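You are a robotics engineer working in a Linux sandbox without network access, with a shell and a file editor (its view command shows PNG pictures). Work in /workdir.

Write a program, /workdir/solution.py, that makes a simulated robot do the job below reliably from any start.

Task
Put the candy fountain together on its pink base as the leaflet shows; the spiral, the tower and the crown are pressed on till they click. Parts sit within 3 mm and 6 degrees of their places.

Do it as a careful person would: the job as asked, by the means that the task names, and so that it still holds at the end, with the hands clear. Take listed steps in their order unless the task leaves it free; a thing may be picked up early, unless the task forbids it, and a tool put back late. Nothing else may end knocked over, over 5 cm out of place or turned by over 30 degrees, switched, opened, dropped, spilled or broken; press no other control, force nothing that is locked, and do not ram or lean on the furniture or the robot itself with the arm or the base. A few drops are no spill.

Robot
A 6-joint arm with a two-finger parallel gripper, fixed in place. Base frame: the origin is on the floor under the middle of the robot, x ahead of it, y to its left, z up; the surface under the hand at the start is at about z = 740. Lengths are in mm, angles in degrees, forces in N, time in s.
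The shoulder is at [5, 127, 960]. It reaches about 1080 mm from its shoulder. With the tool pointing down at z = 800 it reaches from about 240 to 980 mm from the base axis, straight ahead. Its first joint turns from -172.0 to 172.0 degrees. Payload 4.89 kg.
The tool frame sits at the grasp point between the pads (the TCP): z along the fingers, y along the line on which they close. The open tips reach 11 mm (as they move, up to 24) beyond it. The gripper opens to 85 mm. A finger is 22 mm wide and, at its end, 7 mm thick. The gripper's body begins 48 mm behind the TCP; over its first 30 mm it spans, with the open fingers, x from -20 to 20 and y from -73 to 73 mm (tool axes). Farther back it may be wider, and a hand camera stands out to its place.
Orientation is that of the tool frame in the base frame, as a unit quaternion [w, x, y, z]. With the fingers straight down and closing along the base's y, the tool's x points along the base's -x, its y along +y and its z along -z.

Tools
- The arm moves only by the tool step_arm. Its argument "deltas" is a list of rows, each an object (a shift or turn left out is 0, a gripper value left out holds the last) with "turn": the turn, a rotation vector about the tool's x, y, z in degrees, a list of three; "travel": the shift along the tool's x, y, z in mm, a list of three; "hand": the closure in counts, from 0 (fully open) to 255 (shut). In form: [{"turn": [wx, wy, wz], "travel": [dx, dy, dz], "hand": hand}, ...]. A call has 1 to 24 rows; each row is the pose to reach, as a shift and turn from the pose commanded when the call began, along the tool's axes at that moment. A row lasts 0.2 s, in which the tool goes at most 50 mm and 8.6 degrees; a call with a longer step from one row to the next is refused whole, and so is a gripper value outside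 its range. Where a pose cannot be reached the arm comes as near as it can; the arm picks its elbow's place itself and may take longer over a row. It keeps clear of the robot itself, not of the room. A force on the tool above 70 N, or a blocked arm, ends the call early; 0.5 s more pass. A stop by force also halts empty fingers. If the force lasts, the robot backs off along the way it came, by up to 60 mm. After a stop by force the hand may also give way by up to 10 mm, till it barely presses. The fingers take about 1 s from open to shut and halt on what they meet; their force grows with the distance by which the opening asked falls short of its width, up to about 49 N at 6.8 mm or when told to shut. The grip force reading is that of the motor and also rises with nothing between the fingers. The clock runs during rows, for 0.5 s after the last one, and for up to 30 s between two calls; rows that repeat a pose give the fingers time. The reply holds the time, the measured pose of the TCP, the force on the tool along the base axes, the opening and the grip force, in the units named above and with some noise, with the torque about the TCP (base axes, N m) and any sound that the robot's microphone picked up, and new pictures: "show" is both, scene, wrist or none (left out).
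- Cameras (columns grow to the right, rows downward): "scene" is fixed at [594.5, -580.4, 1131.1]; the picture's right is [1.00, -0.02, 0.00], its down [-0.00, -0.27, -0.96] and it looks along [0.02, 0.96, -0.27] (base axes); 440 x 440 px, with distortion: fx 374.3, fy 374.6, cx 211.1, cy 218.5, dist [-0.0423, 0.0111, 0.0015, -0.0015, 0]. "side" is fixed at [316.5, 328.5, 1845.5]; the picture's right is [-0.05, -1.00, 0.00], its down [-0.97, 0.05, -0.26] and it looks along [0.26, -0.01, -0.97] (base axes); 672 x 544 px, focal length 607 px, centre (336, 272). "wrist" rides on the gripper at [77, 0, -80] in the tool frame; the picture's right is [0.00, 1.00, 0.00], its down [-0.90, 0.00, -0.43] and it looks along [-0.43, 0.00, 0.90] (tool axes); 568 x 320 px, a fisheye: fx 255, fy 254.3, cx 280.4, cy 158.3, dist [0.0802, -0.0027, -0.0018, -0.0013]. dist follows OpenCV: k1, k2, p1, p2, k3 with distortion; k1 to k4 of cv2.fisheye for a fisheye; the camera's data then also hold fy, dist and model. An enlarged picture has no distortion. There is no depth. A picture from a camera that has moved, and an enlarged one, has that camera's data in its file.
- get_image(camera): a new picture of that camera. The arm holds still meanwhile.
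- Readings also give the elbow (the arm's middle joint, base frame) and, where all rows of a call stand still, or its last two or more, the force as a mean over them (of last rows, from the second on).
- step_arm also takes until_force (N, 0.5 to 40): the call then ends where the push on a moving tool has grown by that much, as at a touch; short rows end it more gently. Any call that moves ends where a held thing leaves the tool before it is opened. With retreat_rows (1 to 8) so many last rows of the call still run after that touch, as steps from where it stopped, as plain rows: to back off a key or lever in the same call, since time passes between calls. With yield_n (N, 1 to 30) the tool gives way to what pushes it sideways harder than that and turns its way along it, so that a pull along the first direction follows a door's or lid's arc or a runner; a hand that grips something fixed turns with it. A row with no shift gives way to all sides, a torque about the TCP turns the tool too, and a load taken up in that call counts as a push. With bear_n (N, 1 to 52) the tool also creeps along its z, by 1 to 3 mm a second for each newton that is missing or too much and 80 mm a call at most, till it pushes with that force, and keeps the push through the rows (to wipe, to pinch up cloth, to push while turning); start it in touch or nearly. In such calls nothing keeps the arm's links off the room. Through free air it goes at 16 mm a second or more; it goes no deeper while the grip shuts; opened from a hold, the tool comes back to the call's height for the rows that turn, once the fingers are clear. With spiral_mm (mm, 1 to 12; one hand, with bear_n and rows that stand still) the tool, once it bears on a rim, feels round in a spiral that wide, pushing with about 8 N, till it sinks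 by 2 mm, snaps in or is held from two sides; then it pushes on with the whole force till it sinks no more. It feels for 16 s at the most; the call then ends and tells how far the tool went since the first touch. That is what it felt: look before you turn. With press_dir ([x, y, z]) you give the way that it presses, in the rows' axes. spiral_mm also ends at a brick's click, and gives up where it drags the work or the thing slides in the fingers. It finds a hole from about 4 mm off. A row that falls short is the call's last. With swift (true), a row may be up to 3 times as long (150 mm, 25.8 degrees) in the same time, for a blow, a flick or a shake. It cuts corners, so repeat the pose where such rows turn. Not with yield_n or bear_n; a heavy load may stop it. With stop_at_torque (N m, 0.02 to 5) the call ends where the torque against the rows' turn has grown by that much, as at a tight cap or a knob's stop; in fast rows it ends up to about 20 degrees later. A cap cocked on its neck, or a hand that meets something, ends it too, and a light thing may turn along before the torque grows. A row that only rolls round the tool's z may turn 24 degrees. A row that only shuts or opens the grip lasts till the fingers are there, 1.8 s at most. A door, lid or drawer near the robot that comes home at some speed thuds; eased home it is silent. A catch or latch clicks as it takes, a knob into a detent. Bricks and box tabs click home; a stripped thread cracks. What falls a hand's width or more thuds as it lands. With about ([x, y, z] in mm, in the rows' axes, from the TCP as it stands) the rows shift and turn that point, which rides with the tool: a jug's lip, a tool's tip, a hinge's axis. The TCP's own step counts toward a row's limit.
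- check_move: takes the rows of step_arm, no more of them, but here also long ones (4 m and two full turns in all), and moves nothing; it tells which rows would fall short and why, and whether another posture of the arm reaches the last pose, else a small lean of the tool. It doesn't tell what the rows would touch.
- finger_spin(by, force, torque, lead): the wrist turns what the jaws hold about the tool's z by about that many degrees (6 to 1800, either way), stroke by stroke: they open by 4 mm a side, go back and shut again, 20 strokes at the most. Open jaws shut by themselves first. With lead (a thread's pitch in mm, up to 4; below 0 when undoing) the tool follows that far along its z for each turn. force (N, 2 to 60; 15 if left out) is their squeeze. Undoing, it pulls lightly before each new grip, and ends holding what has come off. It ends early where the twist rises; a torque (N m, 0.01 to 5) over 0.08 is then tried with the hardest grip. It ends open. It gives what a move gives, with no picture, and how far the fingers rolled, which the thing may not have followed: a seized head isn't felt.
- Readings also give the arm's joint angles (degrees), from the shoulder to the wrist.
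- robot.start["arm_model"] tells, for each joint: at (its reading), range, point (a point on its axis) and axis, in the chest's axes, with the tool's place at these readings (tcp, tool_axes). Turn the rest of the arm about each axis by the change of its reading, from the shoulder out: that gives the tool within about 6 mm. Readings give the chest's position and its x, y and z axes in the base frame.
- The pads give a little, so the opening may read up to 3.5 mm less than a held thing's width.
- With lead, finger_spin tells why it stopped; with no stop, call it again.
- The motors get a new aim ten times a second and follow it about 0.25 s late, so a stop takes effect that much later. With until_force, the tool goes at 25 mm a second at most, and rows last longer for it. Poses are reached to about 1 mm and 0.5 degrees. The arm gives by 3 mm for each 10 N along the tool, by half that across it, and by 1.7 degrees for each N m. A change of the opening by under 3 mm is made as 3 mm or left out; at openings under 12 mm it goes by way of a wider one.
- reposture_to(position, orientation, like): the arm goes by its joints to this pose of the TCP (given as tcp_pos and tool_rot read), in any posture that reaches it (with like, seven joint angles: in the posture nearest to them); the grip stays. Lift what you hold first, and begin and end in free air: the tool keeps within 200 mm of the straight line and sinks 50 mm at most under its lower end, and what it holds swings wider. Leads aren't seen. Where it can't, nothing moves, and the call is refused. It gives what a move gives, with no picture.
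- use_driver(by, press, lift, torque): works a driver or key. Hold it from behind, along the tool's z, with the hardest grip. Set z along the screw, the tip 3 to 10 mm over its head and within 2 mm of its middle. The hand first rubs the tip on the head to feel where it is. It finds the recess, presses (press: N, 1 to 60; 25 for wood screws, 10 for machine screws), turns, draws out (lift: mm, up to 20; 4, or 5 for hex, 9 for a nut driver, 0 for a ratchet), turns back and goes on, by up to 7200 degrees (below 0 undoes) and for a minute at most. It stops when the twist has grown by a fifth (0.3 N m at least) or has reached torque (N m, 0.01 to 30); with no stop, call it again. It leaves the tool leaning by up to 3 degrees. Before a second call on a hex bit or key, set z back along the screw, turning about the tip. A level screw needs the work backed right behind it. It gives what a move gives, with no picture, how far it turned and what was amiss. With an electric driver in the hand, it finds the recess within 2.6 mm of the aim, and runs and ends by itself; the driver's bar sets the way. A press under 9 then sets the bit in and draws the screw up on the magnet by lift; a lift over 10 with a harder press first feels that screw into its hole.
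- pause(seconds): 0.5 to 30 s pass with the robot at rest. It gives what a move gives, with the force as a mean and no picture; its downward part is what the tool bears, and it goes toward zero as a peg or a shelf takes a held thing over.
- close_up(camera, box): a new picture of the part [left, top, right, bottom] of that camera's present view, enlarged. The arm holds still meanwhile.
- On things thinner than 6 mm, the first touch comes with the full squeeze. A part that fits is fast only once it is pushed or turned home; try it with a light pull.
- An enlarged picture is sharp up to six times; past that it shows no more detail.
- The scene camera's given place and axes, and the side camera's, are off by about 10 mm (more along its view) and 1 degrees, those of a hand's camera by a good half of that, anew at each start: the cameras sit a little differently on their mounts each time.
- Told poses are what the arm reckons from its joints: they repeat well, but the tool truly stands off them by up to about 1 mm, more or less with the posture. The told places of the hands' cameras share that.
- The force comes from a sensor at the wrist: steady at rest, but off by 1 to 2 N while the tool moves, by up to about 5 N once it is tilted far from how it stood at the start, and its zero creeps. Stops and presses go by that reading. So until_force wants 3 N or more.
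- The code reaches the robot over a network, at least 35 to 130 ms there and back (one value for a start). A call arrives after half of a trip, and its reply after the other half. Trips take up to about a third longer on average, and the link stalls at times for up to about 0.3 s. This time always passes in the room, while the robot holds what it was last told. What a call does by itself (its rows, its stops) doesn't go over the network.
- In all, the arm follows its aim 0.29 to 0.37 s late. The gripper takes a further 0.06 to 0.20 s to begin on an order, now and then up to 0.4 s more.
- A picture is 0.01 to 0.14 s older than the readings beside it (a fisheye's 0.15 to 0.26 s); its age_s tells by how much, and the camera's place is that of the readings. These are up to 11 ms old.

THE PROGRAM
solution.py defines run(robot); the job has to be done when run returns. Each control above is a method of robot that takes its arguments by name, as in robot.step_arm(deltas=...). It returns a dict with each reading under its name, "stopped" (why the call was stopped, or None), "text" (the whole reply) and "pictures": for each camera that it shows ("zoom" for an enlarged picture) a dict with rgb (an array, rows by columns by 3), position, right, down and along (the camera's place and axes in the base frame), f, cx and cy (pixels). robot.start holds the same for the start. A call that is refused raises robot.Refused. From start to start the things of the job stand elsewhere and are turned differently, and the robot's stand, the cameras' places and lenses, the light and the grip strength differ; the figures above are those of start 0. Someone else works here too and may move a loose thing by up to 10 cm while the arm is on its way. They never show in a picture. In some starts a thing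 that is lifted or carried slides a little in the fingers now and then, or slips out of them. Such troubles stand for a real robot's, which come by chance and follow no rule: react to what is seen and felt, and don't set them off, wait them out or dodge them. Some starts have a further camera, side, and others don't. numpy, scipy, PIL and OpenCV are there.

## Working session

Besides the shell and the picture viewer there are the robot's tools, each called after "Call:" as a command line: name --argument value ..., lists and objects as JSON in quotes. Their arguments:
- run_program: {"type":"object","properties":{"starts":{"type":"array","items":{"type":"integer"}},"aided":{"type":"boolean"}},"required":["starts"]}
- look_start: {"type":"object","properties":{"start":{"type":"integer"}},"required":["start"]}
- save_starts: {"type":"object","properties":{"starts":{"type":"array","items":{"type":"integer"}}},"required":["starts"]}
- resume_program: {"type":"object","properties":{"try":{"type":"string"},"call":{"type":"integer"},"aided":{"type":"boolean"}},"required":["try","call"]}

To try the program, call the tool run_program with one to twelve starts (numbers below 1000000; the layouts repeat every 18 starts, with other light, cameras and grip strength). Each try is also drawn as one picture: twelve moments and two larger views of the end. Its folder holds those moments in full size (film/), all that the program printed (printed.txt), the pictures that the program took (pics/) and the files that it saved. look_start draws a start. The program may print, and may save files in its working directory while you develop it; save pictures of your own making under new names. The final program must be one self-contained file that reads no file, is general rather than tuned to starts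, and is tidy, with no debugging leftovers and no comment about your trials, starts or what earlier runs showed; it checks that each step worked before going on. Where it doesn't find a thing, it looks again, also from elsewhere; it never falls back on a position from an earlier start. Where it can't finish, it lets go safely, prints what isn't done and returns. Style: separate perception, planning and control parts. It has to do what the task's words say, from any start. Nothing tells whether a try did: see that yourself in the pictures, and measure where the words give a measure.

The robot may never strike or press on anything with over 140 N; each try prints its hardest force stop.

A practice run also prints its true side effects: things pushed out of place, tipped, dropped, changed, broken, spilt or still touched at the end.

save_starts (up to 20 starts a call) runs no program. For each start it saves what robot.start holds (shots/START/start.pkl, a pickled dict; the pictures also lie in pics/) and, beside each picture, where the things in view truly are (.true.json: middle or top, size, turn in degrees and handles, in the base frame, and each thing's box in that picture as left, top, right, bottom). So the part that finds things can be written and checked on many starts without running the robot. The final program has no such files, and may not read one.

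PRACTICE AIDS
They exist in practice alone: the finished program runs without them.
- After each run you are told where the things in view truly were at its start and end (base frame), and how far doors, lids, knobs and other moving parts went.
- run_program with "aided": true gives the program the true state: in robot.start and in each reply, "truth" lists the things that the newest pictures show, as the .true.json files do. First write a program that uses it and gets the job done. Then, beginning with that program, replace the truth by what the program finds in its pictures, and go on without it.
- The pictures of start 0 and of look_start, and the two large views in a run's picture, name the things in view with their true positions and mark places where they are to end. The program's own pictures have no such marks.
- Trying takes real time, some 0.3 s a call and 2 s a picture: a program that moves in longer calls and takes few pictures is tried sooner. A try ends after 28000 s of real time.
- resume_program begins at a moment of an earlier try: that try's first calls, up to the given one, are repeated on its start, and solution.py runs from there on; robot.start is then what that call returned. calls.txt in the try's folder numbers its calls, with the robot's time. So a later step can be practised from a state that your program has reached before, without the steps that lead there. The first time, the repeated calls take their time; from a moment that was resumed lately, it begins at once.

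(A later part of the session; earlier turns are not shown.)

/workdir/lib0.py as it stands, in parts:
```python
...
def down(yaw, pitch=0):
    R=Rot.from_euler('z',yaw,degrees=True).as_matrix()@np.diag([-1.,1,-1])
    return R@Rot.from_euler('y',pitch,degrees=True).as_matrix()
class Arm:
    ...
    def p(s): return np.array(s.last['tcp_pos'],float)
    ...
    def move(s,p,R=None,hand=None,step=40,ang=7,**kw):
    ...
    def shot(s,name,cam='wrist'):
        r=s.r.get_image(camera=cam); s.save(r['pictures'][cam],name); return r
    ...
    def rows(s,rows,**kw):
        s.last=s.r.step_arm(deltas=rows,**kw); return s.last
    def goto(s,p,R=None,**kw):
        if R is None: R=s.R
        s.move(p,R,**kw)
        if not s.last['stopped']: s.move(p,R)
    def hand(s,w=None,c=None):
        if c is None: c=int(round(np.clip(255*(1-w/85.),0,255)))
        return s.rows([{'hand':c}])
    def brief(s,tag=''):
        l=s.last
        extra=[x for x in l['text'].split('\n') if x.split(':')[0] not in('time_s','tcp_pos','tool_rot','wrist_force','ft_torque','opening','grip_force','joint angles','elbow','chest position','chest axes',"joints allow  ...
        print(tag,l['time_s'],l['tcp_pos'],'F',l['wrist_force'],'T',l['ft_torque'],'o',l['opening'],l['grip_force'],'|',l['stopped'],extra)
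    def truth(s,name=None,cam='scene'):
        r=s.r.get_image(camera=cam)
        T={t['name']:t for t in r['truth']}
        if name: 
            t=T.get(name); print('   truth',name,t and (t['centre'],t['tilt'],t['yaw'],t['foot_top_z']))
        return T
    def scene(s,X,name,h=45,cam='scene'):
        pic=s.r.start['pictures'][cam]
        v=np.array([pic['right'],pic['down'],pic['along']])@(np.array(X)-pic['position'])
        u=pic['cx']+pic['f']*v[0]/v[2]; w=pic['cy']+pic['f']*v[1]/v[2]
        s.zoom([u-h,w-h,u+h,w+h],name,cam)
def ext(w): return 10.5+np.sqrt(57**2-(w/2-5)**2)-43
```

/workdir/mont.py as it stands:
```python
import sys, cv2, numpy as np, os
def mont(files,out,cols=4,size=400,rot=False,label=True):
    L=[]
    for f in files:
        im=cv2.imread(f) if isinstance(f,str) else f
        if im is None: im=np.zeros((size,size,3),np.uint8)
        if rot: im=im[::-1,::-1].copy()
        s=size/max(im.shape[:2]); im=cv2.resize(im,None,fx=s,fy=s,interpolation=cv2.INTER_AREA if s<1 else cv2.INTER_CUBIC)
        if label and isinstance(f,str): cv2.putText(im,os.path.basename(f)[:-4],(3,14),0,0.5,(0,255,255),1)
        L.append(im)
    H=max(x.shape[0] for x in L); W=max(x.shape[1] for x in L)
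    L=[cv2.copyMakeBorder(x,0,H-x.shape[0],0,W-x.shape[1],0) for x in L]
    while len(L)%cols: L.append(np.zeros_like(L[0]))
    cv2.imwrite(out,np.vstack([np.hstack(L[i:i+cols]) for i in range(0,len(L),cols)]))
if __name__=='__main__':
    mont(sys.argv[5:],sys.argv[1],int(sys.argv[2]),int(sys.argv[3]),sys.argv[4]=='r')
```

```bash
cd /workdir; cat runs/$(ls runs | tail -1)/printed.txt
```

```text
pause 3.0 [530.2, 229.7, 900.4] F [0.1, 0.4, 0.2] T [-0.06, 0.01, 0.01] o 85.3 0.1 | None ['mean force: [-0.11, 0.26, 0.22]']
[0.002, -0.173, 0.985, 0.001] [11.1, 12.2, 0.0, 114.3, 126.8, 89.8, -8.8]
[457.7 202.8 980. ] [ 0.4078  0.151  -0.9006] [-0.3414  0.9399  0.003 ]
pause 4.1 [530.1, 229.7, 900.3] F [0.0, 0.3, 0.3] T [-0.05, -0.01, 0.0] o 85.3 0.0 | None ['mean force: [-0.14, 0.27, 0.19]']
[0.002, -0.173, 0.985, 0.001] [11.1, 12.2, 0.0, 114.3, 126.8, 89.8, -8.8]
[457.7 202.8 980. ] [ 0.4077  0.151  -0.9006] [-0.3414  0.9399  0.003 ]
pause 5.3 [530.2, 229.7, 900.3] F [-0.1, 0.3, 0.1] T [-0.06, -0.02, 0.02] o 85.3 0.1 | None ['mean force: [-0.13, 0.3, 0.21]']
[0.002, -0.173, 0.985, 0.001] [11.1, 12.2, 0.0, 114.3, 126.8, 89.8, -8.8]
[457.7 202.8 980. ] [ 0.4077  0.151  -0.9006] [-0.3414  0.9399  0.003 ]
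pause 6.5 [530.2, 229.7, 900.3] F [0.0, 0.3, 0.2] T [-0.05, -0.01, 0.0] o 85.3 0.1 | None ['mean force: [-0.15, 0.32, 0.2]']
[0.002, -0.173, 0.985, 0.001] [11.1, 12.2, 0.0, 114.3, 126.8, 89.8, -8.8]
[457.7 202.8 980. ] [ 0.4077  0.151  -0.9006] [-0.3414  0.9399  0.003 ]
hand 0 7.4 [530.1, 229.7, 900.3] F [0.0, 0.5, 0.3] T [-0.08, -0.01, 0.01] o 85.3 0.1 | None ['mean force: [-0.15, 0.29, 0.19]']
touch 12.4 [529.9, 229.8, 751.2] F [-0.8, -0.3, 0.5] T [0.02, -0.07, 0.02] o 85.3 0.2 | stopped in row 10: the force on the tool changed by as much as was asked; the commanded pose now lies on the row's line, as far along as the tool got ["stopped in row 10: the force on the tool changed by as much as was asked; the commanded pose now lies on the row's line, as far along as the tool got"]
pause 13.5 [529.9, 229.9, 751.3] F [-0.7, 0.0, -0.2] T [-0.01, -0.09, 0.01] o 85.3 0.3 | None ['mean force: [-0.6, -0.02, -0.07]']
hand 50 16.0 [530.2, 230.2, 800.1] F [0.6, 0.5, -1.0] T [-0.07, 0.07, -0.01] o 68.3 0.1 | None ['mean force: [0.58, 0.58, -0.83]']
touch 20.1 [530.7, 230.0, 757.1] F [-0.3, 0.1, 1.1] T [-0.02, -0.02, 0.01] o 68.3 0.2 | stopped in row 9: the force on the tool changed by as much as was asked; the commanded pose now lies on the row's line, as far along as the tool got ["stopped in row 9: the force on the tool changed by as much as was asked; the commanded pose now lies on the row's line, as far along as the tool got"]
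pause 21.2 [530.7, 230.1, 757.1] F [0.2, 0.3, 0.7] T [-0.03, 0.0, 0.01] o 68.3 0.2 | None ['mean force: [0.09, 0.23, 0.72]']
hand 100 24.0 [529.3, 230.1, 799.8] F [0.5, 0.6, 0.3] T [-0.1, 0.06, -0.01] o 52.4 0.0 | None ['mean force: [0.59, 0.75, 0.33]']
touch 27.8 [530.3, 229.9, 760.8] F [0.1, 0.0, 0.1] T [-0.02, 0.01, 0.0] o 52.4 0.5 | stopped in row 7: the force on the tool changed by as much as was asked; the commanded pose now lies on the row's line, as far along as the tool got ["stopped in row 7: the force on the tool changed by as much as was asked; the commanded pose now lies on the row's line, as far along as the tool got"]
pause 28.9 [530.3, 229.9, 760.8] F [0.0, 0.1, 0.1] T [-0.01, -0.01, 0.0] o 52.4 0.1 | None ['mean force: [-0.04, 0.13, 0.31]']
hand 130 31.0 [530.0, 230.2, 799.9] F [0.0, -0.3, -0.6] T [0.03, 0.0, -0.01] o 41.1 0.0 | None ['mean force: [0.21, -0.27, -0.5]']
touch 34.6 [529.7, 230.3, 762.7] F [-0.6, -0.3, 2.3] T [0.02, 0.02, 0.0] o 41.1 0.2 | stopped in row 7: the force on the tool changed by as much as was asked; the commanded pose now lies on the row's line, as far along as the tool got ["stopped in row 7: the force on the tool changed by as much as was asked; the commanded pose now lies on the row's line, as far along as the tool got"]
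pause 35.7 [529.7, 230.2, 762.8] F [-0.1, -0.4, 1.2] T [0.03, -0.01, 0.02] o 41.1 0.1 | None ['mean force: [-0.11, -0.3, 1.22]']
hand 160 37.9 [529.9, 230.3, 800.1] F [-0.1, 0.5, -0.4] T [-0.08, -0.03, 0.0] o 31.3 0.0 | None ['mean force: [-0.13, 0.5, -0.45]']
touch 41.4 [530.0, 230.8, 763.8] F [-1.0, 0.4, 0.9] T [-0.08, -0.12, 0.02] o 31.3 0.0 | stopped in row 6: the force on the tool changed by as much as was asked; the commanded pose now lies on the row's line, as far along as the tool got ["stopped in row 6: the force on the tool changed by as much as was asked; the commanded pose now lies on the row's line, as far along as the tool got"]
pause 42.5 [530.0, 230.8, 763.8] F [-0.8, 0.2, 0.6] T [-0.04, -0.11, 0.02] o 31.3 0.0 | None ['mean force: [-0.98, 0.24, 0.55]']
hand 190 44.5 [530.1, 230.0, 800.2] F [-0.2, 0.2, -0.2] T [-0.03, -0.04, -0.01] o 21.1 0.0 | None ['mean force: [-0.11, 0.19, -0.29]']
touch 48.3 [530.1, 229.6, 764.3] F [0.2, -0.3, 1.3] T [0.02, 0.07, 0.03] o 21.1 0.2 | stopped in row 6: the force on the tool changed by as much as was asked; the commanded pose now lies on the row's line, as far along as the tool got ["stopped in row 6: the force on the tool changed by as much as was asked; the commanded pose now lies on the row's line, as far along as the tool got"]
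pause 49.4 [530.1, 229.6, 764.3] F [0.4, -0.3, 0.7] T [0.04, 0.08, 0.02] o 21.1 0.1 | None ['mean force: [0.32, -0.17, 0.67]']
hand 210 51.5 [529.8, 230.8, 799.8] F [-0.3, -0.3, -0.3] T [0.03, -0.04, -0.03] o 15.3 0.1 | None ['mean force: [-0.41, -0.08, -0.46]']
touch 55.1 [530.4, 230.4, 764.5] F [-0.1, -0.4, 1.2] T [0.04, 0.02, 0.01] o 15.3 0.0 | stopped in row 6: the force on the tool changed by as much as was asked; the commanded pose now lies on the row's line, as far along as the tool got ["stopped in row 6: the force on the tool changed by as much as was asked; the commanded pose now lies on the row's line, as far along as the tool got"]
pause 56.2 [530.4, 230.4, 764.5] F [0.1, -0.3, 0.6] T [0.03, 0.0, 0.02] o 15.3 0.0 | None ['mean force: [0.1, -0.14, 0.75]']
hand 230 58.2 [529.8, 229.4, 800.4] F [-0.8, 0.4, -0.8] T [-0.07, -0.12, -0.01] o 8.8 0.1 | None ['mean force: [-0.78, 0.29, -0.97]']
touch 61.7 [530.2, 229.7, 764.6] F [-0.4, 0.4, 1.4] T [-0.09, -0.02, 0.02] o 8.8 0.0 | stopped in row 6: the force on the tool changed by as much as was asked; the commanded pose now lies on the row's line, as far along as the tool got ["stopped in row 6: the force on the tool changed by as much as was asked; the commanded pose now lies on the row's line, as far along as the tool got"]
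pause 62.8 [530.2, 229.7, 764.6] F [-0.3, 0.3, 0.8] T [-0.07, -0.04, 0.02] o 8.8 0.0 | None ['mean force: [-0.28, 0.47, 0.83]']
hand 255 65.0 [530.2, 229.5, 800.3] F [-0.2, -0.8, -0.5] T [0.1, -0.03, 0.0] o 0.0 39.3 | None ['mean force: [-0.54, -0.71, -0.52]']
touch 68.6 [530.0, 229.7, 764.3] F [-0.4, -0.2, 1.8] T [0.03, -0.04, 0.01] o 0.0 38.9 | stopped in row 6: the force on the tool changed by as much as was asked; the commanded pose now lies on the row's line, as far along as the tool got ["stopped in row 6: the force on the tool changed by as much as was asked; the commanded pose now lies on the row's line, as far along as the tool got"]
pause 69.7 [530.0, 229.7, 764.3] F [-0.1, -0.2, 1.0] T [0.05, -0.01, 0.01] o 0.0 38.9 | None ['mean force: [-0.3, -0.1, 1.19]']
{'stopped': None, 'text': 'would fall short: row 1 (row 1: joint 3 at its end (1 is at the shoulder); short by 199.0 mm and 0.0 degrees; no clear posture reaches the last pose from here)', 'would fall short': 'row 1 (row 1: joint 3 at its end (1 is at the shoulder); short by 199.0 mm and 0.0 degrees; no clear posture reaches the last pose from here)', 'truth': [{'name': 'fountain base', 'centre': [583.0, 382.0, 787.0], 'size': [134.0, 142.0, 95.0], 'yaw': -45.0, 'tilt': 0, 'foot_top_z': [740.0, 835.0]}, {'name': 'fountain basin', 'centre': [480.0, 559.0, 758.0], 'size': [156.0, 156.0, 36.0], 'yaw': 36.0, 'tilt': 0, 'foot_top_z': [740.0, 776.0]}, {'name': 'spindle seal', 'centre': [411.0, 379.0, 744.0], 'size': [20.0, 20.0, 9.0], 'yaw': 42.0, 'tilt': 0, 'foot_top_z': [740.0, 749.0]}, {'name': 'large tier', 'centre': [745.0, 261.0, 756.0], 'size': [121.0, 121.0, 32.0], 'yaw': -36.0, 'tilt': 0, 'foot_top_z': [740.0, 772.0]}, {'name': 'medium tier', 'centre': [672.0, 109.0, 754.0], 'size': [99.0, 99.0, 29.0], 'yaw':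 -77.0, 'tilt': 0, 'foot_top_z': [740.0, 769.0]}, {'name': 'small tier', 'centre': [840.0, 120.0, 753.0], 'size': [77.0, 77.0, 26.0], 'yaw': 133.0, 'tilt': 0, 'foot_top_z': [740.0, 766.0]}, {'name': 'spiral guide', 'centre': [853.0, 309.0, 748.0], 'size': [32.0, 32.0, 16.0], 'yaw': -9.0, 'tilt': 0, 'foot_top_z': [740.0, 756.0]}, {'name': 'spiral feeder', 'centre': [278.0, 519.0, 808.0], 'size': [24.0, 24.0, 112.0], 'yaw': -27.0, 'tilt': 0, 'foot_top_z': [752.0, 864.0]}, {'name': 'fountain tower', 'centre': [445.0, 789.0, 765.0], 'size': [50.0, 50.0, 128.0], 'yaw': 75.0, 'tilt': 90, 'foot_top_z': [740.0, 790.0]}, {'name': 'fountain crown', 'centre': [936.0, 165.0, 756.0], 'size': [54.0, 54.0, 32.0], 'yaw': -4.0, 'tilt': 0, 'foot_top_z': [740.0, 772.0]}, {'name': 'drying peg', 'centre': [278.0, 519.0, 753.0], 'size': [60.0, 60.0, 26.0], 'yaw': -27.0, 'tilt': 0, 'foot_top_z': [740.0, 766.0]}], 'pictures': {}}
```

```bash
cd /workdir; python3 - <<'EOF'
s=open('lib0.py').read()
s=s.replace("""l['grip_force'],'|',l['stopped'],extra)""","""l['grip_force'],'|',[e.replace('the force on the tool changed by as much as was asked','F').replace("; the commanded pose now lies on the row's line, as far along as the tool got",'') for e in extra])""")
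s=s.replace("def ext(w): return 10.5+np.sqrt(57**2-(w/2-5)**2)-43","def ext(w): return float(np.interp(w,[0,15,21,31,41,52.4,68.3,85.3],[24.5,24.5,24.3,23.8,22.8,20.8,17.1,11.2]))")
s+='''
def pick(a,xy,ztip,wopen,wgrip,yaw,name,zs=900,touch=False):
    a.hand(w=wopen)
    a.move([a.p[0],a.p[1],max(zs,a.p[2])])
    a.goto([xy[0],xy[1],zs],down(yaw))
    z=ztip+ext(wgrip)
    a.goto([xy[0],xy[1],z+22],down(yaw))
    a.move([xy[0],xy[1],z-(10 if touch else 0)],down(yaw),until_force=4,step=4); a.brief(name+' down')
    if touch: a.move(a.p+[0,0,1.5])
    a.hand(c=255); a.brief(name+' shut')
    z=a.p[2]
    a.move(a.p+[0,0,25],step=8); a.brief(name+' lift')
    a.shot(name+'_held')
    return z
'''
open('lib0.py','w').write(s)
EOF
cat lib0.py > solution.py; cat >> solution.py <<'EOF'
def run(robot):
    a=Arm(robot)
    T={t['name']:t for t in robot.start['truth']}
    B=np.array(T['fountain base']['centre'][:2])-4*np.array([-.707,-.707])
    z=pick(a,T['fountain basin']['centre'],745,29,20,45,'basin',touch=True)
    a.truth('fountain basin')
    a.move([a.p[0],a.p[1],z+110]); a.goto([*B,z+110],down(45)); a.shot('basin_over'); a.scene([*B,830],'sc_basin_over')
    a.move([*B,z+45],until_force=5,step=3); a.brief('basin in'); a.truth('fountain basin'); a.scene([*B,830],'sc_basin_in')
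    a.hand(w=29); a.brief('open'); a.move(a.p+[0,0,60],step=10); a.brief('up'); a.truth('fountain basin'); a.shot('basin_done')
    z=pick(a,T['spindle seal']['centre'],741.5,32,20,45,'seal')
    a.move([a.p[0],a.p[1],z+110]); a.goto([*B,z+110],down(45)); a.shot('seal_over')
    a.move([*B,z+55],until_force=5,step=3); a.brief('seal in'); a.truth('spindle seal'); a.shot('seal_in')
EOF
```

```text
(no output)
```

Call:
run_program --starts '[0]' --aided true

```text
start 0: the program ran to its end; ended at 43 s after 41 calls; force stops 0; side effects: fn seal is still touched; picture: runs/006_start0/film.png
truly, at the start (base frame, mm): fountain base middle [583.0, 382.0, 787.0], turned -45.0 degrees; fountain basin middle [480.0, 559.0, 758.0], turned 36.0 degrees; spindle seal middle [411.0, 379.0, 744.0], turned 42.0 degrees; large tier middle [745.0, 261.0, 756.0], turned -36.0 degrees; medium tier middle [672.0, 109.0, 754.0], turned -77.0 degrees; small tier middle [840.0, 120.0, 753.0], turned 133.0 degrees; spiral guide middle [853.0, 309.0, 748.0], turned -9.0 degrees; spiral feeder middle [278.0, 519.0, 808.0], turned -27.0 degrees; fountain tower middle [445.0, 789.0, 765.0], turned 75.0 degrees; fountain crown middle [936.0, 165.0, 756.0], turned -4.0 degrees; drying peg middle [278.0, 519.0, 753.0], turned -27.0 degrees
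truly, at the end (base frame, mm): fountain base middle [583.0, 382.0, 787.0], turned -45.0 degrees; fountain basin middle [481.0, 559.0, 758.0], turned 35.0 degrees; spindle seal middle [586.0, 385.0, 836.0], turned 41.0 degrees; large tier middle [745.0, 261.0, 756.0], turned -36.0 degrees; medium tier middle [672.0, 109.0, 754.0], turned -77.0 degrees; small tier middle [840.0, 120.0, 753.0], turned 133.0 degrees; spiral guide middle [853.0, 309.0, 748.0], turned -9.0 degrees; spiral feeder middle [278.0, 519.0, 808.0], turned -27.0 degrees; fountain tower middle [445.0, 789.0, 765.0], turned 75.0 degrees; fountain crown middle [936.0, 165.0, 756.0], turned -4.0 degrees; leaflet middle [745.0, 662.0, 873.0], turned -42.0 degrees; drying peg middle [278.0, 519.0, 753.0], turned -27.0 degrees
basin down 10.3 [479.8, 559.1, 766.9] F [-0.3, -0.5, 0.3] T [0.04, -0.09, 0.01] o 28.9 0.1 | ['stopped in row 9: F']
basin shut 12.6 [480.0, 559.2, 768.1] F [-0.5, 0.1, -0.9] T [-0.03, -0.08, 0.01] o 20.7 48.7 | ['mean force: [-0.3, -0.07, -0.68]']
basin lift 14.2 [480.3, 559.1, 793.1] F [0.0, -0.1, -0.2] T [0.0, -0.01, -0.01] o 0.0 20.8 | ['stopped in row 4: the held thing left the tool; the commanded pose is now the measured one']
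   truth fountain basin ([481.0, 559.0, 758.0], 0, 35.0, [740.0, 776.0])
basin in 21.0 [585.2, 385.4, 859.2] F [-0.6, -0.3, 0.8] T [0.01, -0.04, 0.0] o 0.0 39.2 | ['stopped in row 9: F']
   truth fountain basin ([481.0, 559.0, 758.0], 0, 35.0, [740.0, 776.0])
open 22.4 [585.2, 385.4, 859.1] F [-0.3, -0.5, 0.0] T [0.07, -0.05, 0.01] o 28.9 0.1 | ['mean force: [-0.32, -0.16, 0.22]']
up 24.5 [584.9, 385.3, 919.6] F [0.0, 0.5, 0.2] T [-0.08, -0.01, -0.01] o 28.9 0.1 | []
   truth fountain basin ([481.0, 559.0, 758.0], 0, 35.0, [740.0, 776.0])
seal down 33.8 [410.6, 378.7, 765.3] F [-0.4, 0.1, 1.1] T [-0.03, -0.05, 0.02] o 32.0 0.0 | []
seal shut 35.3 [410.8, 378.8, 765.6] F [0.0, 0.2, 1.1] T [-0.03, 0.0, 0.02] o 14.3 48.5 | ['mean force: [-0.12, 0.06, 1.23]']
seal lift 36.8 [410.9, 378.8, 790.5] F [0.3, -0.2, -0.1] T [0.02, 0.04, -0.01] o 14.3 49.0 | []
seal in 43.1 [585.6, 384.8, 857.6] F [1.6, 0.4, -1.9] T [0.05, -0.01, 0.01] o 18.7 48.7 | ['stopped in row 8: F']
   truth spindle seal ([586.0, 385.0, 836.0], 0, 41.0, [832.0, 841.0])
```

```bash
cd /workdir; cd runs/006_start0; python3 ../../mont.py ../../view/b.png 2 568 n basin_held.png seal_held.png seal_in.png ../005_start0/sc_190.png; cat calls.txt | head -12
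```

```text
1 1.7 s step_arm
2 2.5 s step_arm
3 4.8 s step_arm
4 5.7 s step_arm
5 7.0 s step_arm
6 7.9 s step_arm
7 10.3 s step_arm
8 11.2 s step_arm
9 12.6 s step_arm
10 14.2 s step_arm
11 14.2 s get_image
12 14.3 s get_image
```

View /workdir/view/b.png

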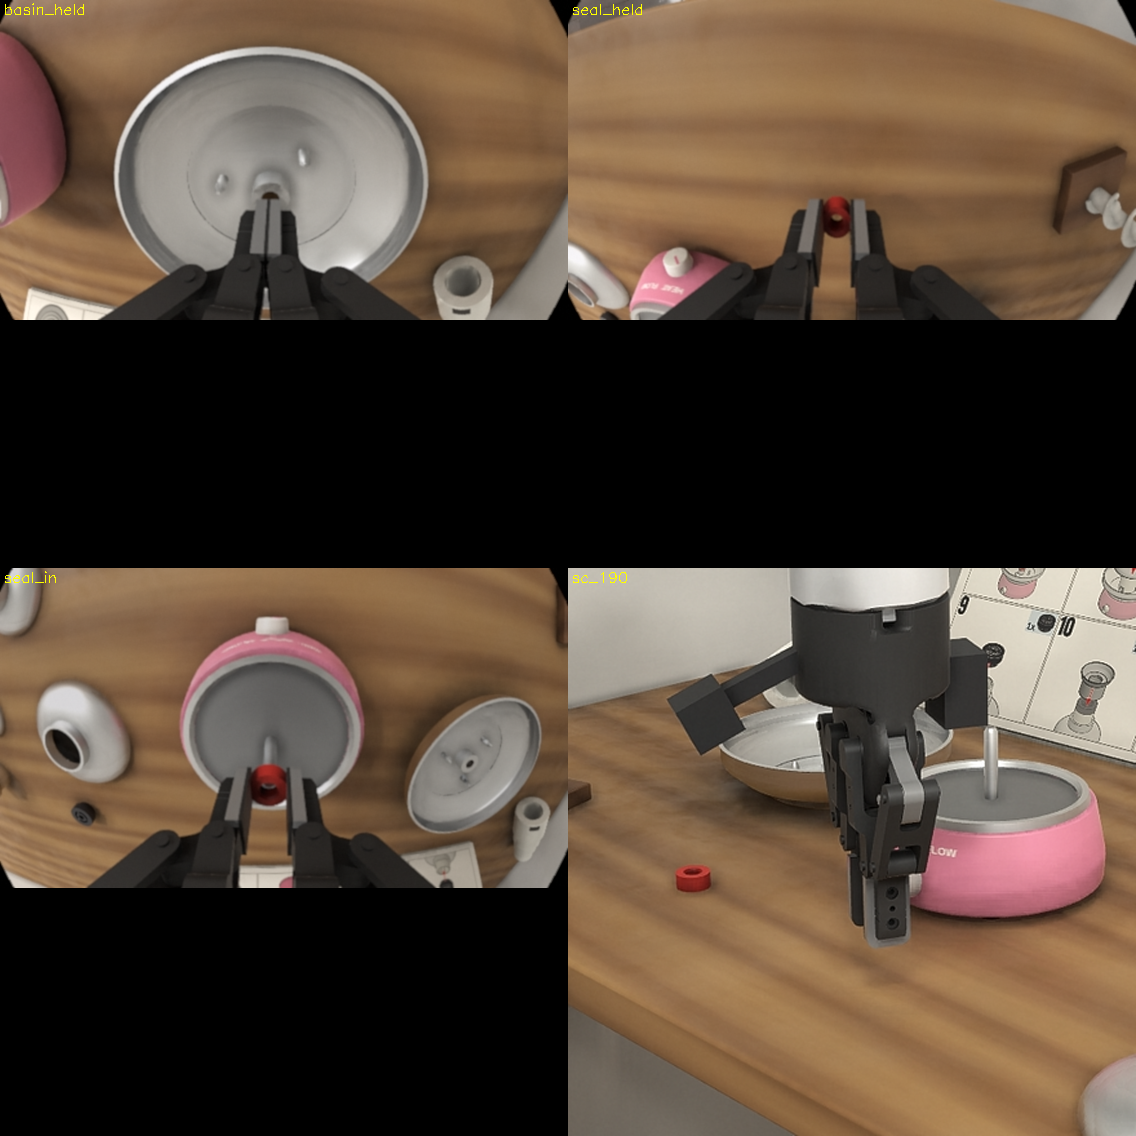

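```bash
cd /workdir; cat lib0.py > solution.py; cat >> solution.py <<'EOF'
def run(robot):
    a=Arm(robot)
    T={t['name']:t for t in robot.start['truth']}
    c=T['fountain basin']['centre']; yaw=np.degrees(np.arctan2(c[1],c[0]))
    a.hand(w=29)
    a.goto([c[0],c[1],900],down(yaw))
    a.goto([c[0],c[1],790],down(yaw))
    a.move([c[0],c[1],760],until_force=4,step=4); a.brief('down')
    a.move(a.p+[0,0,1.0]); z=a.p[2]
    a.hand(c=255); a.brief('shut')
    for dz in (2,2,3,5,8,15,40):
        a.move(a.p+[0,0,dz],step=4); a.brief('lift')
        if a.last['stopped']: break
    a.shot('held'); a.scene(a.p,'sc')
    print(a.truth().get('fountain basin'))
EOF
```

```text
(no output)
```

Call:
run_program --starts '[0,3,9]' --aided true

```text
start 0: the program ran to its end; ended at 21 s after 18 calls; force stops 0; side effects: fn basin is still touched; picture: runs/007_start0/film.png
truly, at the start (base frame, mm): fountain base middle [583.0, 382.0, 787.0], turned -45.0 degrees; fountain basin middle [480.0, 559.0, 758.0], turned 36.0 degrees; spindle seal middle [411.0, 379.0, 744.0], turned 42.0 degrees; large tier middle [745.0, 261.0, 756.0], turned -36.0 degrees; medium tier middle [672.0, 109.0, 754.0], turned -77.0 degrees; small tier middle [840.0, 120.0, 753.0], turned 133.0 degrees; spiral guide middle [853.0, 309.0, 748.0], turned -9.0 degrees; spiral feeder middle [278.0, 519.0, 808.0], turned -27.0 degrees; fountain tower middle [445.0, 789.0, 765.0], turned 75.0 degrees; fountain crown middle [936.0, 165.0, 756.0], turned -4.0 degrees; drying peg middle [278.0, 519.0, 753.0], turned -27.0 degrees
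truly, at the end (base frame, mm): fountain base middle [583.0, 382.0, 787.0], turned -45.0 degrees; fountain basin middle [479.0, 558.0, 833.0], turned 26.0 degrees; spindle seal middle [411.0, 379.0, 744.0], turned 42.0 degrees; large tier middle [745.0, 261.0, 756.0], turned -36.0 degrees; medium tier middle [672.0, 109.0, 754.0], turned -77.0 degrees; small tier middle [840.0, 120.0, 753.0], turned 133.0 degrees; spiral guide middle [853.0, 309.0, 748.0], turned -9.0 degrees; spiral feeder middle [278.0, 519.0, 808.0], turned -27.0 degrees; fountain tower middle [445.0, 789.0, 765.0], turned 75.0 degrees; fountain crown middle [936.0, 165.0, 756.0], turned -4.0 degrees; drying peg middle [278.0, 519.0, 753.0], turned -27.0 degrees; leaflet middle [745.0, 662.0, 873.0], turned -42.0 degrees
down 9.5 [479.9, 559.4, 767.0] F [0.6, -0.2, 1.1] T [0.04, 0.06, 0.0] o 28.9 0.0 | ['stopped in row 8: F']
shut 11.7 [479.9, 559.3, 768.1] F [0.7, -0.3, 0.4] T [-0.01, 0.01, 0.02] o 20.4 48.9 | ['mean force: [0.51, 0.03, 0.51]']
lift 12.6 [479.8, 559.2, 769.5] F [-0.3, 0.5, -1.5] T [-0.07, -0.05, 0.0] o 19.0 48.7 | []
lift 13.4 [479.9, 559.4, 771.1] F [-0.1, 0.5, -1.5] T [-0.07, -0.03, 0.0] o 19.0 49.1 | []
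lift 14.3 [479.8, 559.4, 774.5] F [-0.2, -0.1, -2.0] T [0.01, -0.04, -0.01] o 19.0 48.7 | []
lift 15.4 [479.6, 559.5, 780.2] F [0.3, 0.0, -1.7] T [0.0, 0.03, -0.02] o 19.0 48.9 | []
lift 16.5 [479.8, 559.4, 787.5] F [-0.5, -0.2, -1.7] T [0.02, -0.07, -0.01] o 19.0 49.3 | []
lift 17.9 [479.9, 559.4, 803.1] F [0.1, 0.3, -2.4] T [-0.05, 0.0, -0.03] o 19.0 48.6 | []
lift 20.6 [479.6, 559.2, 843.0] F [-0.1, -0.1, -2.2] T [0.01, -0.01, -0.02] o 19.0 48.7 | []
{'name': 'fountain basin', 'centre': [479.0, 558.0, 833.0], 'size': [156.0, 156.0, 36.0], 'yaw': 26.0, 'tilt': 0, 'foot_top_z': [814.0, 851.0]}

start 3: the program ran to its end; ended at 21 s after 18 calls; force stops 0; side effects: none; picture: runs/007_start3/film.png
truly, at the start (base frame, mm): fountain base middle [572.0, 509.0, 787.0], turned -47.0 degrees; fountain basin middle [343.0, 561.0, 758.0], turned -50.0 degrees; spindle seal middle [410.0, 401.0, 744.0], turned 57.0 degrees; large tier middle [703.0, 387.0, 756.0], turned -44.0 degrees; medium tier middle [592.0, 287.0, 754.0], turned -74.0 degrees; small tier middle [781.0, 237.0, 753.0], turned -49.0 degrees; spiral guide middle [648.0, 163.0, 748.0], turned 167.0 degrees; spiral feeder middle [311.0, 752.0, 808.0], turned -44.0 degrees; fountain tower middle [446.0, 788.0, 765.0], turned -154.0 degrees; fountain crown middle [834.0, 316.0, 756.0], turned -27.0 degrees
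truly, at the end (base frame, mm): fountain base middle [572.0, 509.0, 787.0], turned -47.0 degrees; fountain basin middle [303.0, 527.0, 758.0], turned -43.0 degrees; spindle seal middle [410.0, 401.0, 744.0], turned 57.0 degrees; large tier middle [703.0, 387.0, 756.0], turned -44.0 degrees; medium tier middle [592.0, 287.0, 754.0], turned -74.0 degrees; small tier middle [781.0, 237.0, 753.0], turned -49.0 degrees; spiral guide middle [648.0, 163.0, 748.0], turned 167.0 degrees; spiral feeder middle [311.0, 752.0, 808.0], turned -44.0 degrees; fountain tower middle [446.0, 788.0, 765.0], turned -154.0 degrees; fountain crown middle [834.0, 316.0, 756.0], turned -27.0 degrees; drying peg middle [311.0, 752.0, 753.0], turned -44.0 degrees; leaflet middle [765.0, 697.0, 873.0], turned -56.0 degrees
down 9.4 [343.6, 561.8, 785.2] F [0.0, -0.8, 0.1] T [0.11, 0.01, 0.0] o 28.8 0.0 | ['stopped in row 4: F']
shut 11.7 [343.7, 561.7, 786.6] F [-0.2, -0.7, 0.0] T [0.09, -0.04, -0.01] o 0.0 36.9 | ['mean force: [-0.27, -0.67, 0.04]']
lift 12.6 [343.5, 561.7, 788.0] F [-0.4, -0.5, 0.2] T [0.07, -0.07, -0.01] o 0.0 37.3 | []
lift 13.5 [343.5, 561.7, 790.4] F [0.2, -0.5, -0.2] T [0.08, 0.02, 0.0] o 0.0 37.0 | []
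lift 14.4 [343.5, 561.7, 793.5] F [-0.1, -0.5, 0.2] T [0.09, -0.02, 0.01] o 0.0 37.1 | []
lift 15.6 [343.6, 562.0, 797.7] F [-0.4, -0.4, -0.2] T [0.06, -0.07, -0.01] o 0.0 36.3 | []
lift 16.7 [343.4, 561.6, 806.0] F [-0.3, -0.7, 0.3] T [0.09, -0.02, 0.0] o 0.0 37.0 | []
lift 18.3 [343.4, 561.6, 820.9] F [-0.4, -0.9, 0.1] T [0.14, -0.07, 0.0] o 0.0 37.0 | []
lift 21.0 [343.3, 561.7, 861.0] F [-0.4, -0.5, -0.3] T [0.08, -0.07, 0.03] o 0.0 37.2 | []
{'name': 'fountain basin', 'centre': [303.0, 527.0, 758.0], 'size': [156.0, 156.0, 36.0], 'yaw': -43.0, 'tilt': 0, 'foot_top_z': [740.0, 776.0]}

start 9: the program ran to its end; ended at 22 s after 18 calls; force stops 0; side effects: fn basin is still touched; picture: runs/007_start9/film.png
truly, at the start (base frame, mm): fountain base middle [589.0, 372.0, 787.0], turned -43.0 degrees; fountain basin middle [429.0, 497.0, 758.0], turned 45.0 degrees; spindle seal middle [238.0, 511.0, 744.0], turned 171.0 degrees; large tier middle [737.0, 289.0, 756.0], turned -132.0 degrees; medium tier middle [613.0, 173.0, 754.0], turned 167.0 degrees; small tier middle [860.0, 119.0, 753.0], turned -20.0 degrees; spiral guide middle [729.0, 129.0, 748.0], turned 110.0 degrees; spiral feeder middle [299.0, 609.0, 808.0], turned -39.0 degrees; fountain tower middle [399.0, 699.0, 765.0], turned 143.0 degrees; fountain crown middle [697.0, 28.0, 756.0], turned -55.0 degrees; drying peg middle [299.0, 609.0, 753.0], turned -39.0 degrees
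truly, at the end (base frame, mm): fountain base middle [589.0, 372.0, 787.0], turned -43.0 degrees; fountain basin middle [429.0, 497.0, 833.0], turned 45.0 degrees; spindle seal middle [238.0, 511.0, 744.0], turned 171.0 degrees; large tier middle [737.0, 289.0, 756.0], turned -132.0 degrees; medium tier middle [613.0, 173.0, 754.0], turned 167.0 degrees; small tier middle [860.0, 119.0, 753.0], turned -20.0 degrees; spiral guide middle [729.0, 129.0, 748.0], turned 110.0 degrees; spiral feeder middle [299.0, 609.0, 808.0], turned -39.0 degrees; fountain tower middle [399.0, 699.0, 765.0], turned 143.0 degrees; fountain crown middle [697.0, 28.0, 756.0], turned -55.0 degrees; drying peg middle [299.0, 609.0, 753.0], turned -39.0 degrees; leaflet middle [804.0, 513.0, 873.0], turned -48.0 degrees
down 9.8 [429.1, 497.2, 766.8] F [0.1, 0.7, 1.7] T [-0.06, 0.01, 0.0] o 29.1 0.1 | ['stopped in row 8: F']
shut 12.1 [429.1, 497.2, 767.8] F [0.4, 0.3, 0.1] T [-0.02, -0.09, -0.03] o 20.8 41.4 | ['mean force: [0.11, 0.14, 0.61]']
lift 13.1 [429.2, 497.2, 769.5] F [-0.1, 0.3, -2.0] T [-0.03, 0.0, -0.01] o 20.8 42.1 | []
lift 14.0 [429.1, 497.2, 770.9] F [0.3, 0.1, -1.8] T [0.0, 0.02, -0.03] o 20.8 41.4 | []
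lift 14.9 [429.0, 497.4, 775.0] F [0.0, -0.2, -1.4] T [0.01, -0.01, -0.02] o 20.8 42.0 | []
lift 16.1 [429.0, 497.4, 779.9] F [0.0, -0.1, -1.4] T [0.03, -0.01, -0.03] o 20.8 41.5 | []
lift 17.4 [429.0, 497.2, 787.4] F [-0.1, -0.3, -1.6] T [0.05, -0.02, -0.01] o 20.8 41.4 | []
lift 19.0 [429.0, 497.2, 802.8] F [-0.3, 0.3, -1.6] T [-0.05, -0.04, -0.03] o 20.8 42.2 | []
lift 22.0 [428.9, 497.3, 842.6] F [0.0, 0.0, -1.8] T [0.02, 0.02, -0.01] o 20.8 42.0 | []
{'name': 'fountain basin', 'centre': [429.0, 497.0, 833.0], 'size': [156.0, 156.0, 36.0], 'yaw': 45.0, 'tilt': 0, 'foot_top_z': [815.0, 851.0]}
```

```bash
cd /workdir; python3 - <<'EOF'
s=open('lib0.py').read()
s=s.replace("def pick(a,xy,ztip,wopen,wgrip,yaw,name,zs=900,touch=False):","def pick(a,xy,ztip,wopen,wgrip,yaw,name,zs=900,touch=False,shut=0):")
s=s.replace("a.hand(c=255); a.brief(name+' shut')","a.hand(w=shut); a.brief(name+' shut')")
s=s.replace("a.move(a.p+[0,0,25],step=8); a.brief(name+' lift')","a.move(a.p+[0,0,25],step=3); a.brief(name+' lift')")
open('lib0.py','w').write(s)
EOF
cat lib0.py > solution.py; cat >> solution.py <<'EOF'
def run(robot):
    a=Arm(robot)
    T={t['name']:t for t in robot.start['truth']}
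    B=np.array(T['fountain base']['centre'][:2])-4*np.array([-.707,-.707])
    z=pick(a,T['fountain basin']['centre'],745,29,20,45,'basin',touch=True)
    a.truth('fountain basin')
    a.move([a.p[0],a.p[1],z+110],step=15); a.goto([*B,z+110],down(45),step=20); a.shot('basin_over'); a.scene([*B,830],'sc_basin_over')
    a.move([*B,z+45],until_force=5,step=3); a.brief('basin in'); a.truth('fountain basin'); a.scene([*B,830],'sc_basin_in')
    a.hand(w=29); a.brief('open'); a.move(a.p+[0,0,60],step=10); a.brief('up'); a.truth('fountain basin'); a.shot('basin_done')
    z=pick(a,T['spindle seal']['centre'],741.5,32,20,45,'seal',shut=18.3)
    a.move([a.p[0],a.p[1],z+110]); a.goto([*B,z+110],down(45)); a.shot('seal_over')
    a.move([*B,z+55],until_force=5,step=3); a.brief('seal in'); a.truth('spindle seal'); a.shot('seal_in')
    a.hand(w=27); a.brief('open'); a.move(a.p+[0,0,60],step=10); a.brief('up'); a.truth('spindle seal'); a.shot('seal_done')
    z=pick(a,T['spiral feeder']['centre'],864-18,30,8,45,'spiral',zs=950)
    a.truth('spiral feeder')
    a.move([a.p[0],a.p[1],z+110]); a.goto([*B,z+110],down(45),step=20); a.shot('spiral_over'); a.scene([*B,880],'sc_spiral_over')
    a.move([*B,z+55],until_force=5,step=3); a.brief('spiral in'); a.truth('spiral feeder'); a.shot('spiral_in')
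    a.rows([{}]*10,bear_n=25); a.brief('press'); a.truth('spiral feeder');  a.scene([*B,880],'sc_spiral_in')
EOF
```

```text
(no output)
```

Call:
run_program --starts '[0]' --aided true

```text
start 0: the program ran to its end; ended at 79 s after 67 calls; force stops 0; side effects: fn auger is still touched; picture: runs/008_start0/film.png
truly, at the start (base frame, mm): fountain base middle [583.0, 382.0, 787.0], turned -45.0 degrees; fountain basin middle [480.0, 559.0, 758.0], turned 36.0 degrees; spindle seal middle [411.0, 379.0, 744.0], turned 42.0 degrees; large tier middle [745.0, 261.0, 756.0], turned -36.0 degrees; medium tier middle [672.0, 109.0, 754.0], turned -77.0 degrees; small tier middle [840.0, 120.0, 753.0], turned 133.0 degrees; spiral guide middle [853.0, 309.0, 748.0], turned -9.0 degrees; spiral feeder middle [278.0, 519.0, 808.0], turned -27.0 degrees; fountain tower middle [445.0, 789.0, 765.0], turned 75.0 degrees; fountain crown middle [936.0, 165.0, 756.0], turned -4.0 degrees; drying peg middle [278.0, 519.0, 753.0], turned -27.0 degrees
truly, at the end (base frame, mm): fountain base middle [583.0, 382.0, 787.0], turned -45.0 degrees; fountain basin middle [587.0, 384.0, 810.0], turned 35.0 degrees; spindle seal middle [587.0, 385.0, 827.0], turned 37.0 degrees; large tier middle [745.0, 261.0, 756.0], turned -36.0 degrees; medium tier middle [672.0, 109.0, 754.0], turned -77.0 degrees; small tier middle [840.0, 120.0, 753.0], turned 133.0 degrees; spiral guide middle [853.0, 309.0, 748.0], turned -9.0 degrees; spiral feeder middle [586.0, 385.0, 888.0], turned -29.0 degrees; fountain tower middle [445.0, 789.0, 765.0], turned 75.0 degrees; fountain crown middle [936.0, 165.0, 756.0], turned -4.0 degrees; leaflet middle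 [745.0, 662.0, 873.0], turned -42.0 degrees; drying peg middle [278.0, 519.0, 753.0], turned -27.0 degrees
basin down 10.6 [479.6, 559.0, 766.8] F [-0.6, -0.1, 0.5] T [-0.03, -0.06, 0.01] o 28.9 0.1 | ['stopped in row 9: F']
basin shut 12.8 [479.7, 558.8, 768.3] F [-0.5, -0.1, -0.2] T [0.07, -0.03, -0.01] o 20.7 48.4 | ['mean force: [-0.28, -0.4, -0.04]']
basin lift 15.2 [480.2, 558.6, 792.7] F [-0.5, 0.2, -1.7] T [-0.03, -0.06, 0.0] o 20.7 48.7 | []
   truth fountain basin ([481.0, 559.0, 783.0], 0, 36.0, [765.0, 801.0])
basin in 26.3 [586.0, 384.2, 820.1] F [0.2, 0.6, 0.3] T [-0.05, 0.01, 0.01] o 20.7 48.8 | ['stopped in row 22: F']
   truth fountain basin ([586.0, 384.0, 810.0], 0, 35.0, [792.0, 828.0])
open 27.6 [585.6, 384.7, 820.4] F [-2.0, 2.0, 1.0] T [-0.03, -0.03, 0.0] o 28.9 0.0 | ['mean force: [-1.44, 1.48, 0.71]']
up 29.7 [585.4, 384.1, 879.7] F [-0.3, -0.2, -0.4] T [0.01, -0.05, 0.0] o 28.9 0.1 | []
   truth fountain basin ([587.0, 384.0, 810.0], 0, 35.0, [792.0, 828.0])
seal down 38.9 [411.1, 379.5, 765.8] F [0.1, -0.5, 0.3] T [0.07, 0.0, 0.02] o 32.0 0.0 | []
seal shut 40.1 [411.1, 379.5, 766.1] F [0.3, -0.7, 0.7] T [0.08, 0.07, 0.02] o 18.7 3.6 | ['mean force: [0.12, -0.6, 0.59]']
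seal lift 42.6 [411.1, 379.4, 790.4] F [0.0, 0.3, -0.9] T [-0.04, 0.0, -0.01] o 18.7 3.4 | []
seal in 49.3 [585.8, 385.1, 852.2] F [0.2, 0.3, -3.2] T [0.0, -0.1, 0.03] o 19.7 5.6 | ['stopped in row 11: F']
   truth spindle seal ([586.0, 385.0, 837.0], 0, 37.0, [833.0, 842.0])
open 51.4 [585.8, 385.1, 852.4] F [-0.6, 0.2, 0.6] T [-0.04, -0.09, 0.01] o 27.2 0.0 | ['mean force: [-0.78, 0.11, 0.52]']
up 53.5 [585.6, 385.0, 913.4] F [-0.1, 0.5, -0.1] T [-0.07, -0.01, 0.0] o 27.2 0.1 | []
   truth spindle seal ([586.0, 385.0, 837.0], 0, 37.0, [833.0, 842.0])
spiral down 63.2 [278.3, 518.3, 869.4] F [-0.1, 0.1, -0.1] T [-0.01, -0.03, 0.02] o 29.9 0.1 | []
spiral shut 64.9 [278.3, 518.3, 869.4] F [0.0, 0.3, -0.1] T [-0.05, -0.02, 0.02] o 6.8 48.4 | ['mean force: [0.0, 0.2, 0.04]']
spiral lift 67.3 [278.3, 518.3, 894.9] F [-0.2, 0.7, -0.4] T [-0.1, -0.02, 0.0] o 6.8 48.6 | []
   truth spiral feeder ([279.0, 518.0, 833.0], 0, -27.0, [777.0, 889.0])
spiral in 76.2 [585.2, 384.3, 960.3] F [-0.1, -0.1, -0.5] T [0.03, -0.02, 0.0] o 6.8 48.4 | ['stopped in row 9: F']
   truth spiral feeder ([585.0, 384.0, 897.0], 1, -29.0, [841.0, 954.0])
press 79.1 [587.2, 385.0, 950.7] F [-1.3, -0.2, 24.2] T [0.0, 0.1, 0.02] o 6.8 47.9 | ['mean force: [-1.42, -0.33, 17.63]']
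   truth spiral feeder ([586.0, 385.0, 888.0], 1, -29.0, [831.0, 944.0])
```

```bash
cd /workdir; cd runs/008_start0; python3 ../../mont.py ../../view/b.png 3 520 n sc_basin_over.png sc_basin_in.png sc_spiral_in.png seal_in.png seal_done.png spiral_over.png; sed -n '20,50p' calls.txt | tr '\n' ';'
```

```text
20 26.5 s close_up;21 27.6 s step_arm;22 29.7 s step_arm;23 29.8 s get_image;24 29.9 s get_image;25 31.4 s step_arm;26 32.2 s step_arm;27 33.9 s step_arm;28 34.8 s step_arm;29 36.1 s step_arm;30 37.0 s step_arm;31 38.9 s step_arm;32 40.1 s step_arm;33 42.6 s step_arm;34 42.7 s get_image;35 44.0 s step_arm;36 45.6 s step_arm;37 46.5 s step_arm;38 46.6 s get_image;39 49.3 s step_arm;40 49.4 s get_image;41 49.5 s get_image;42 51.4 s step_arm;43 53.5 s step_arm;44 53.5 s get_image;45 53.6 s get_image;46 55.1 s step_arm;47 56.0 s step_arm;48 58.5 s step_arm;49 59.3 s step_arm;50 60.4 s step_arm;
```

View /workdir/view/b.png

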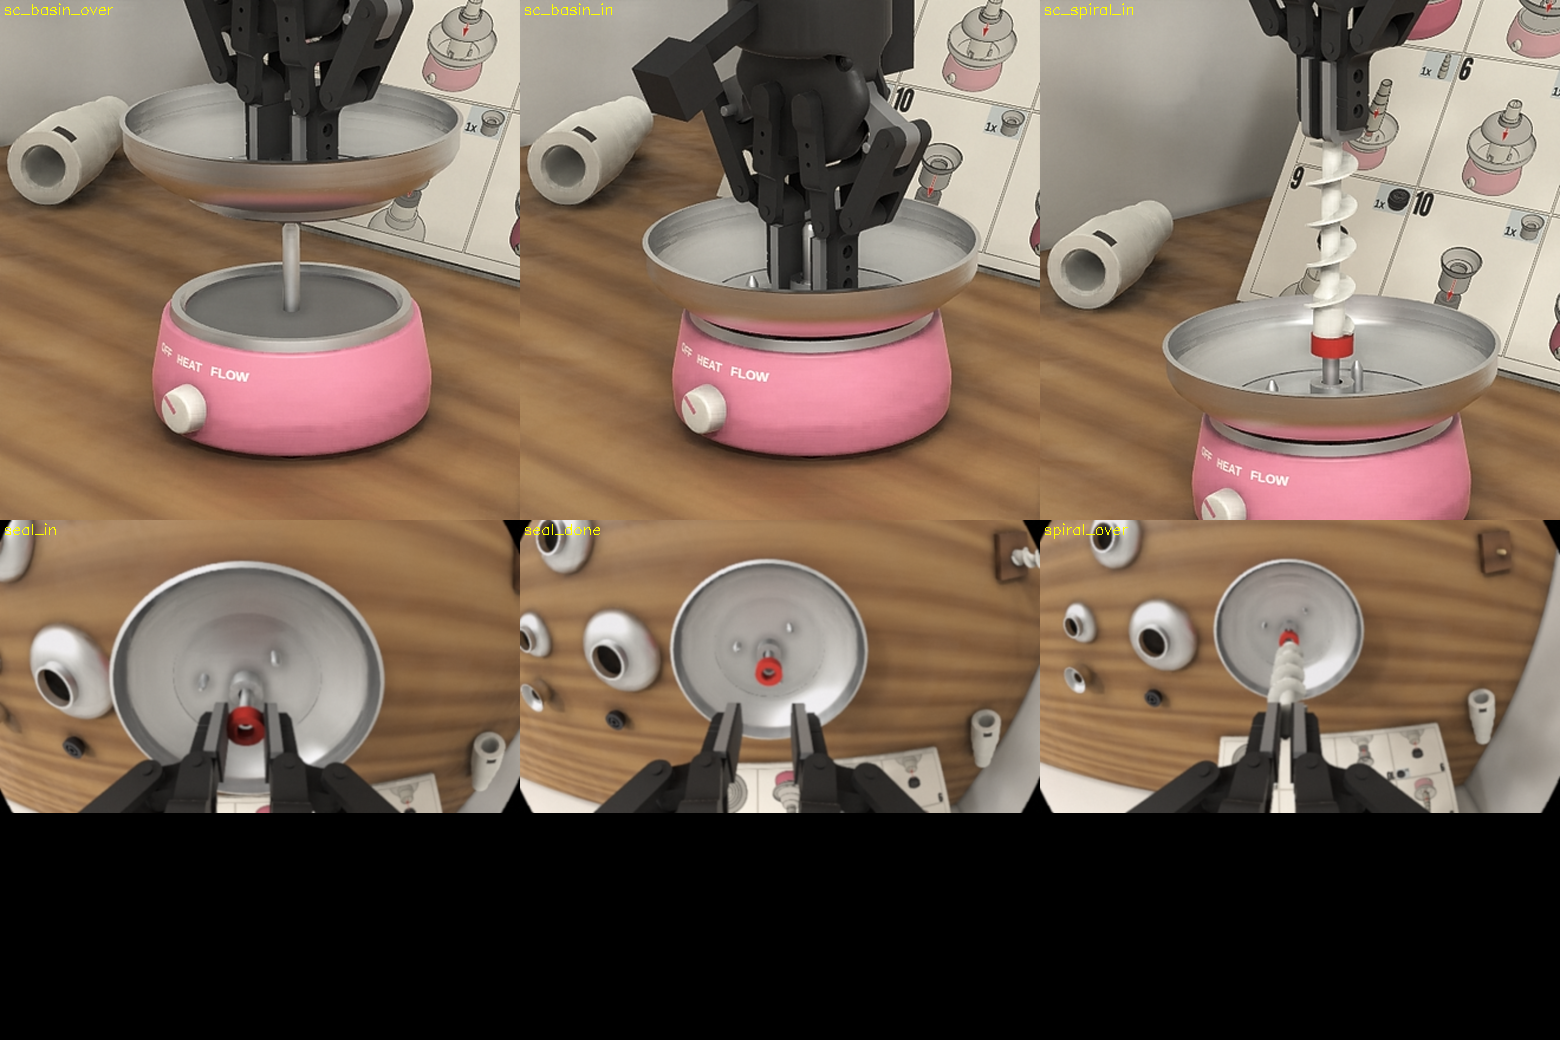

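```bash
cd /workdir; cat lib0.py > solution.py; cat >> solution.py <<'EOF'
def run(robot):
    a=Arm(robot)
    B=[585.8,384.8]
    a.hand(w=11); a.goto([*B,875],down(45))
    a.move([*B,850],until_force=3,step=2); a.brief('touch'); z=a.p[2]
    for k in range(20):
        a.rows([{'travel':[0,0,1.0]},{'travel':[0,0,2.0]},{'travel':[0,0,2.0]},{'travel':[0,0,2.0]}]); a.brief('push')
        if k%5==0: a.truth('spindle seal')
        if a.last['wrist_force'][2]>35: break
    a.truth('spindle seal'); a.scene([*B,830],'sc')
    a.move(a.p+[0,0,60],step=10); a.truth('spindle seal'); a.shot('w')
EOF
```

```text
(no output)
```

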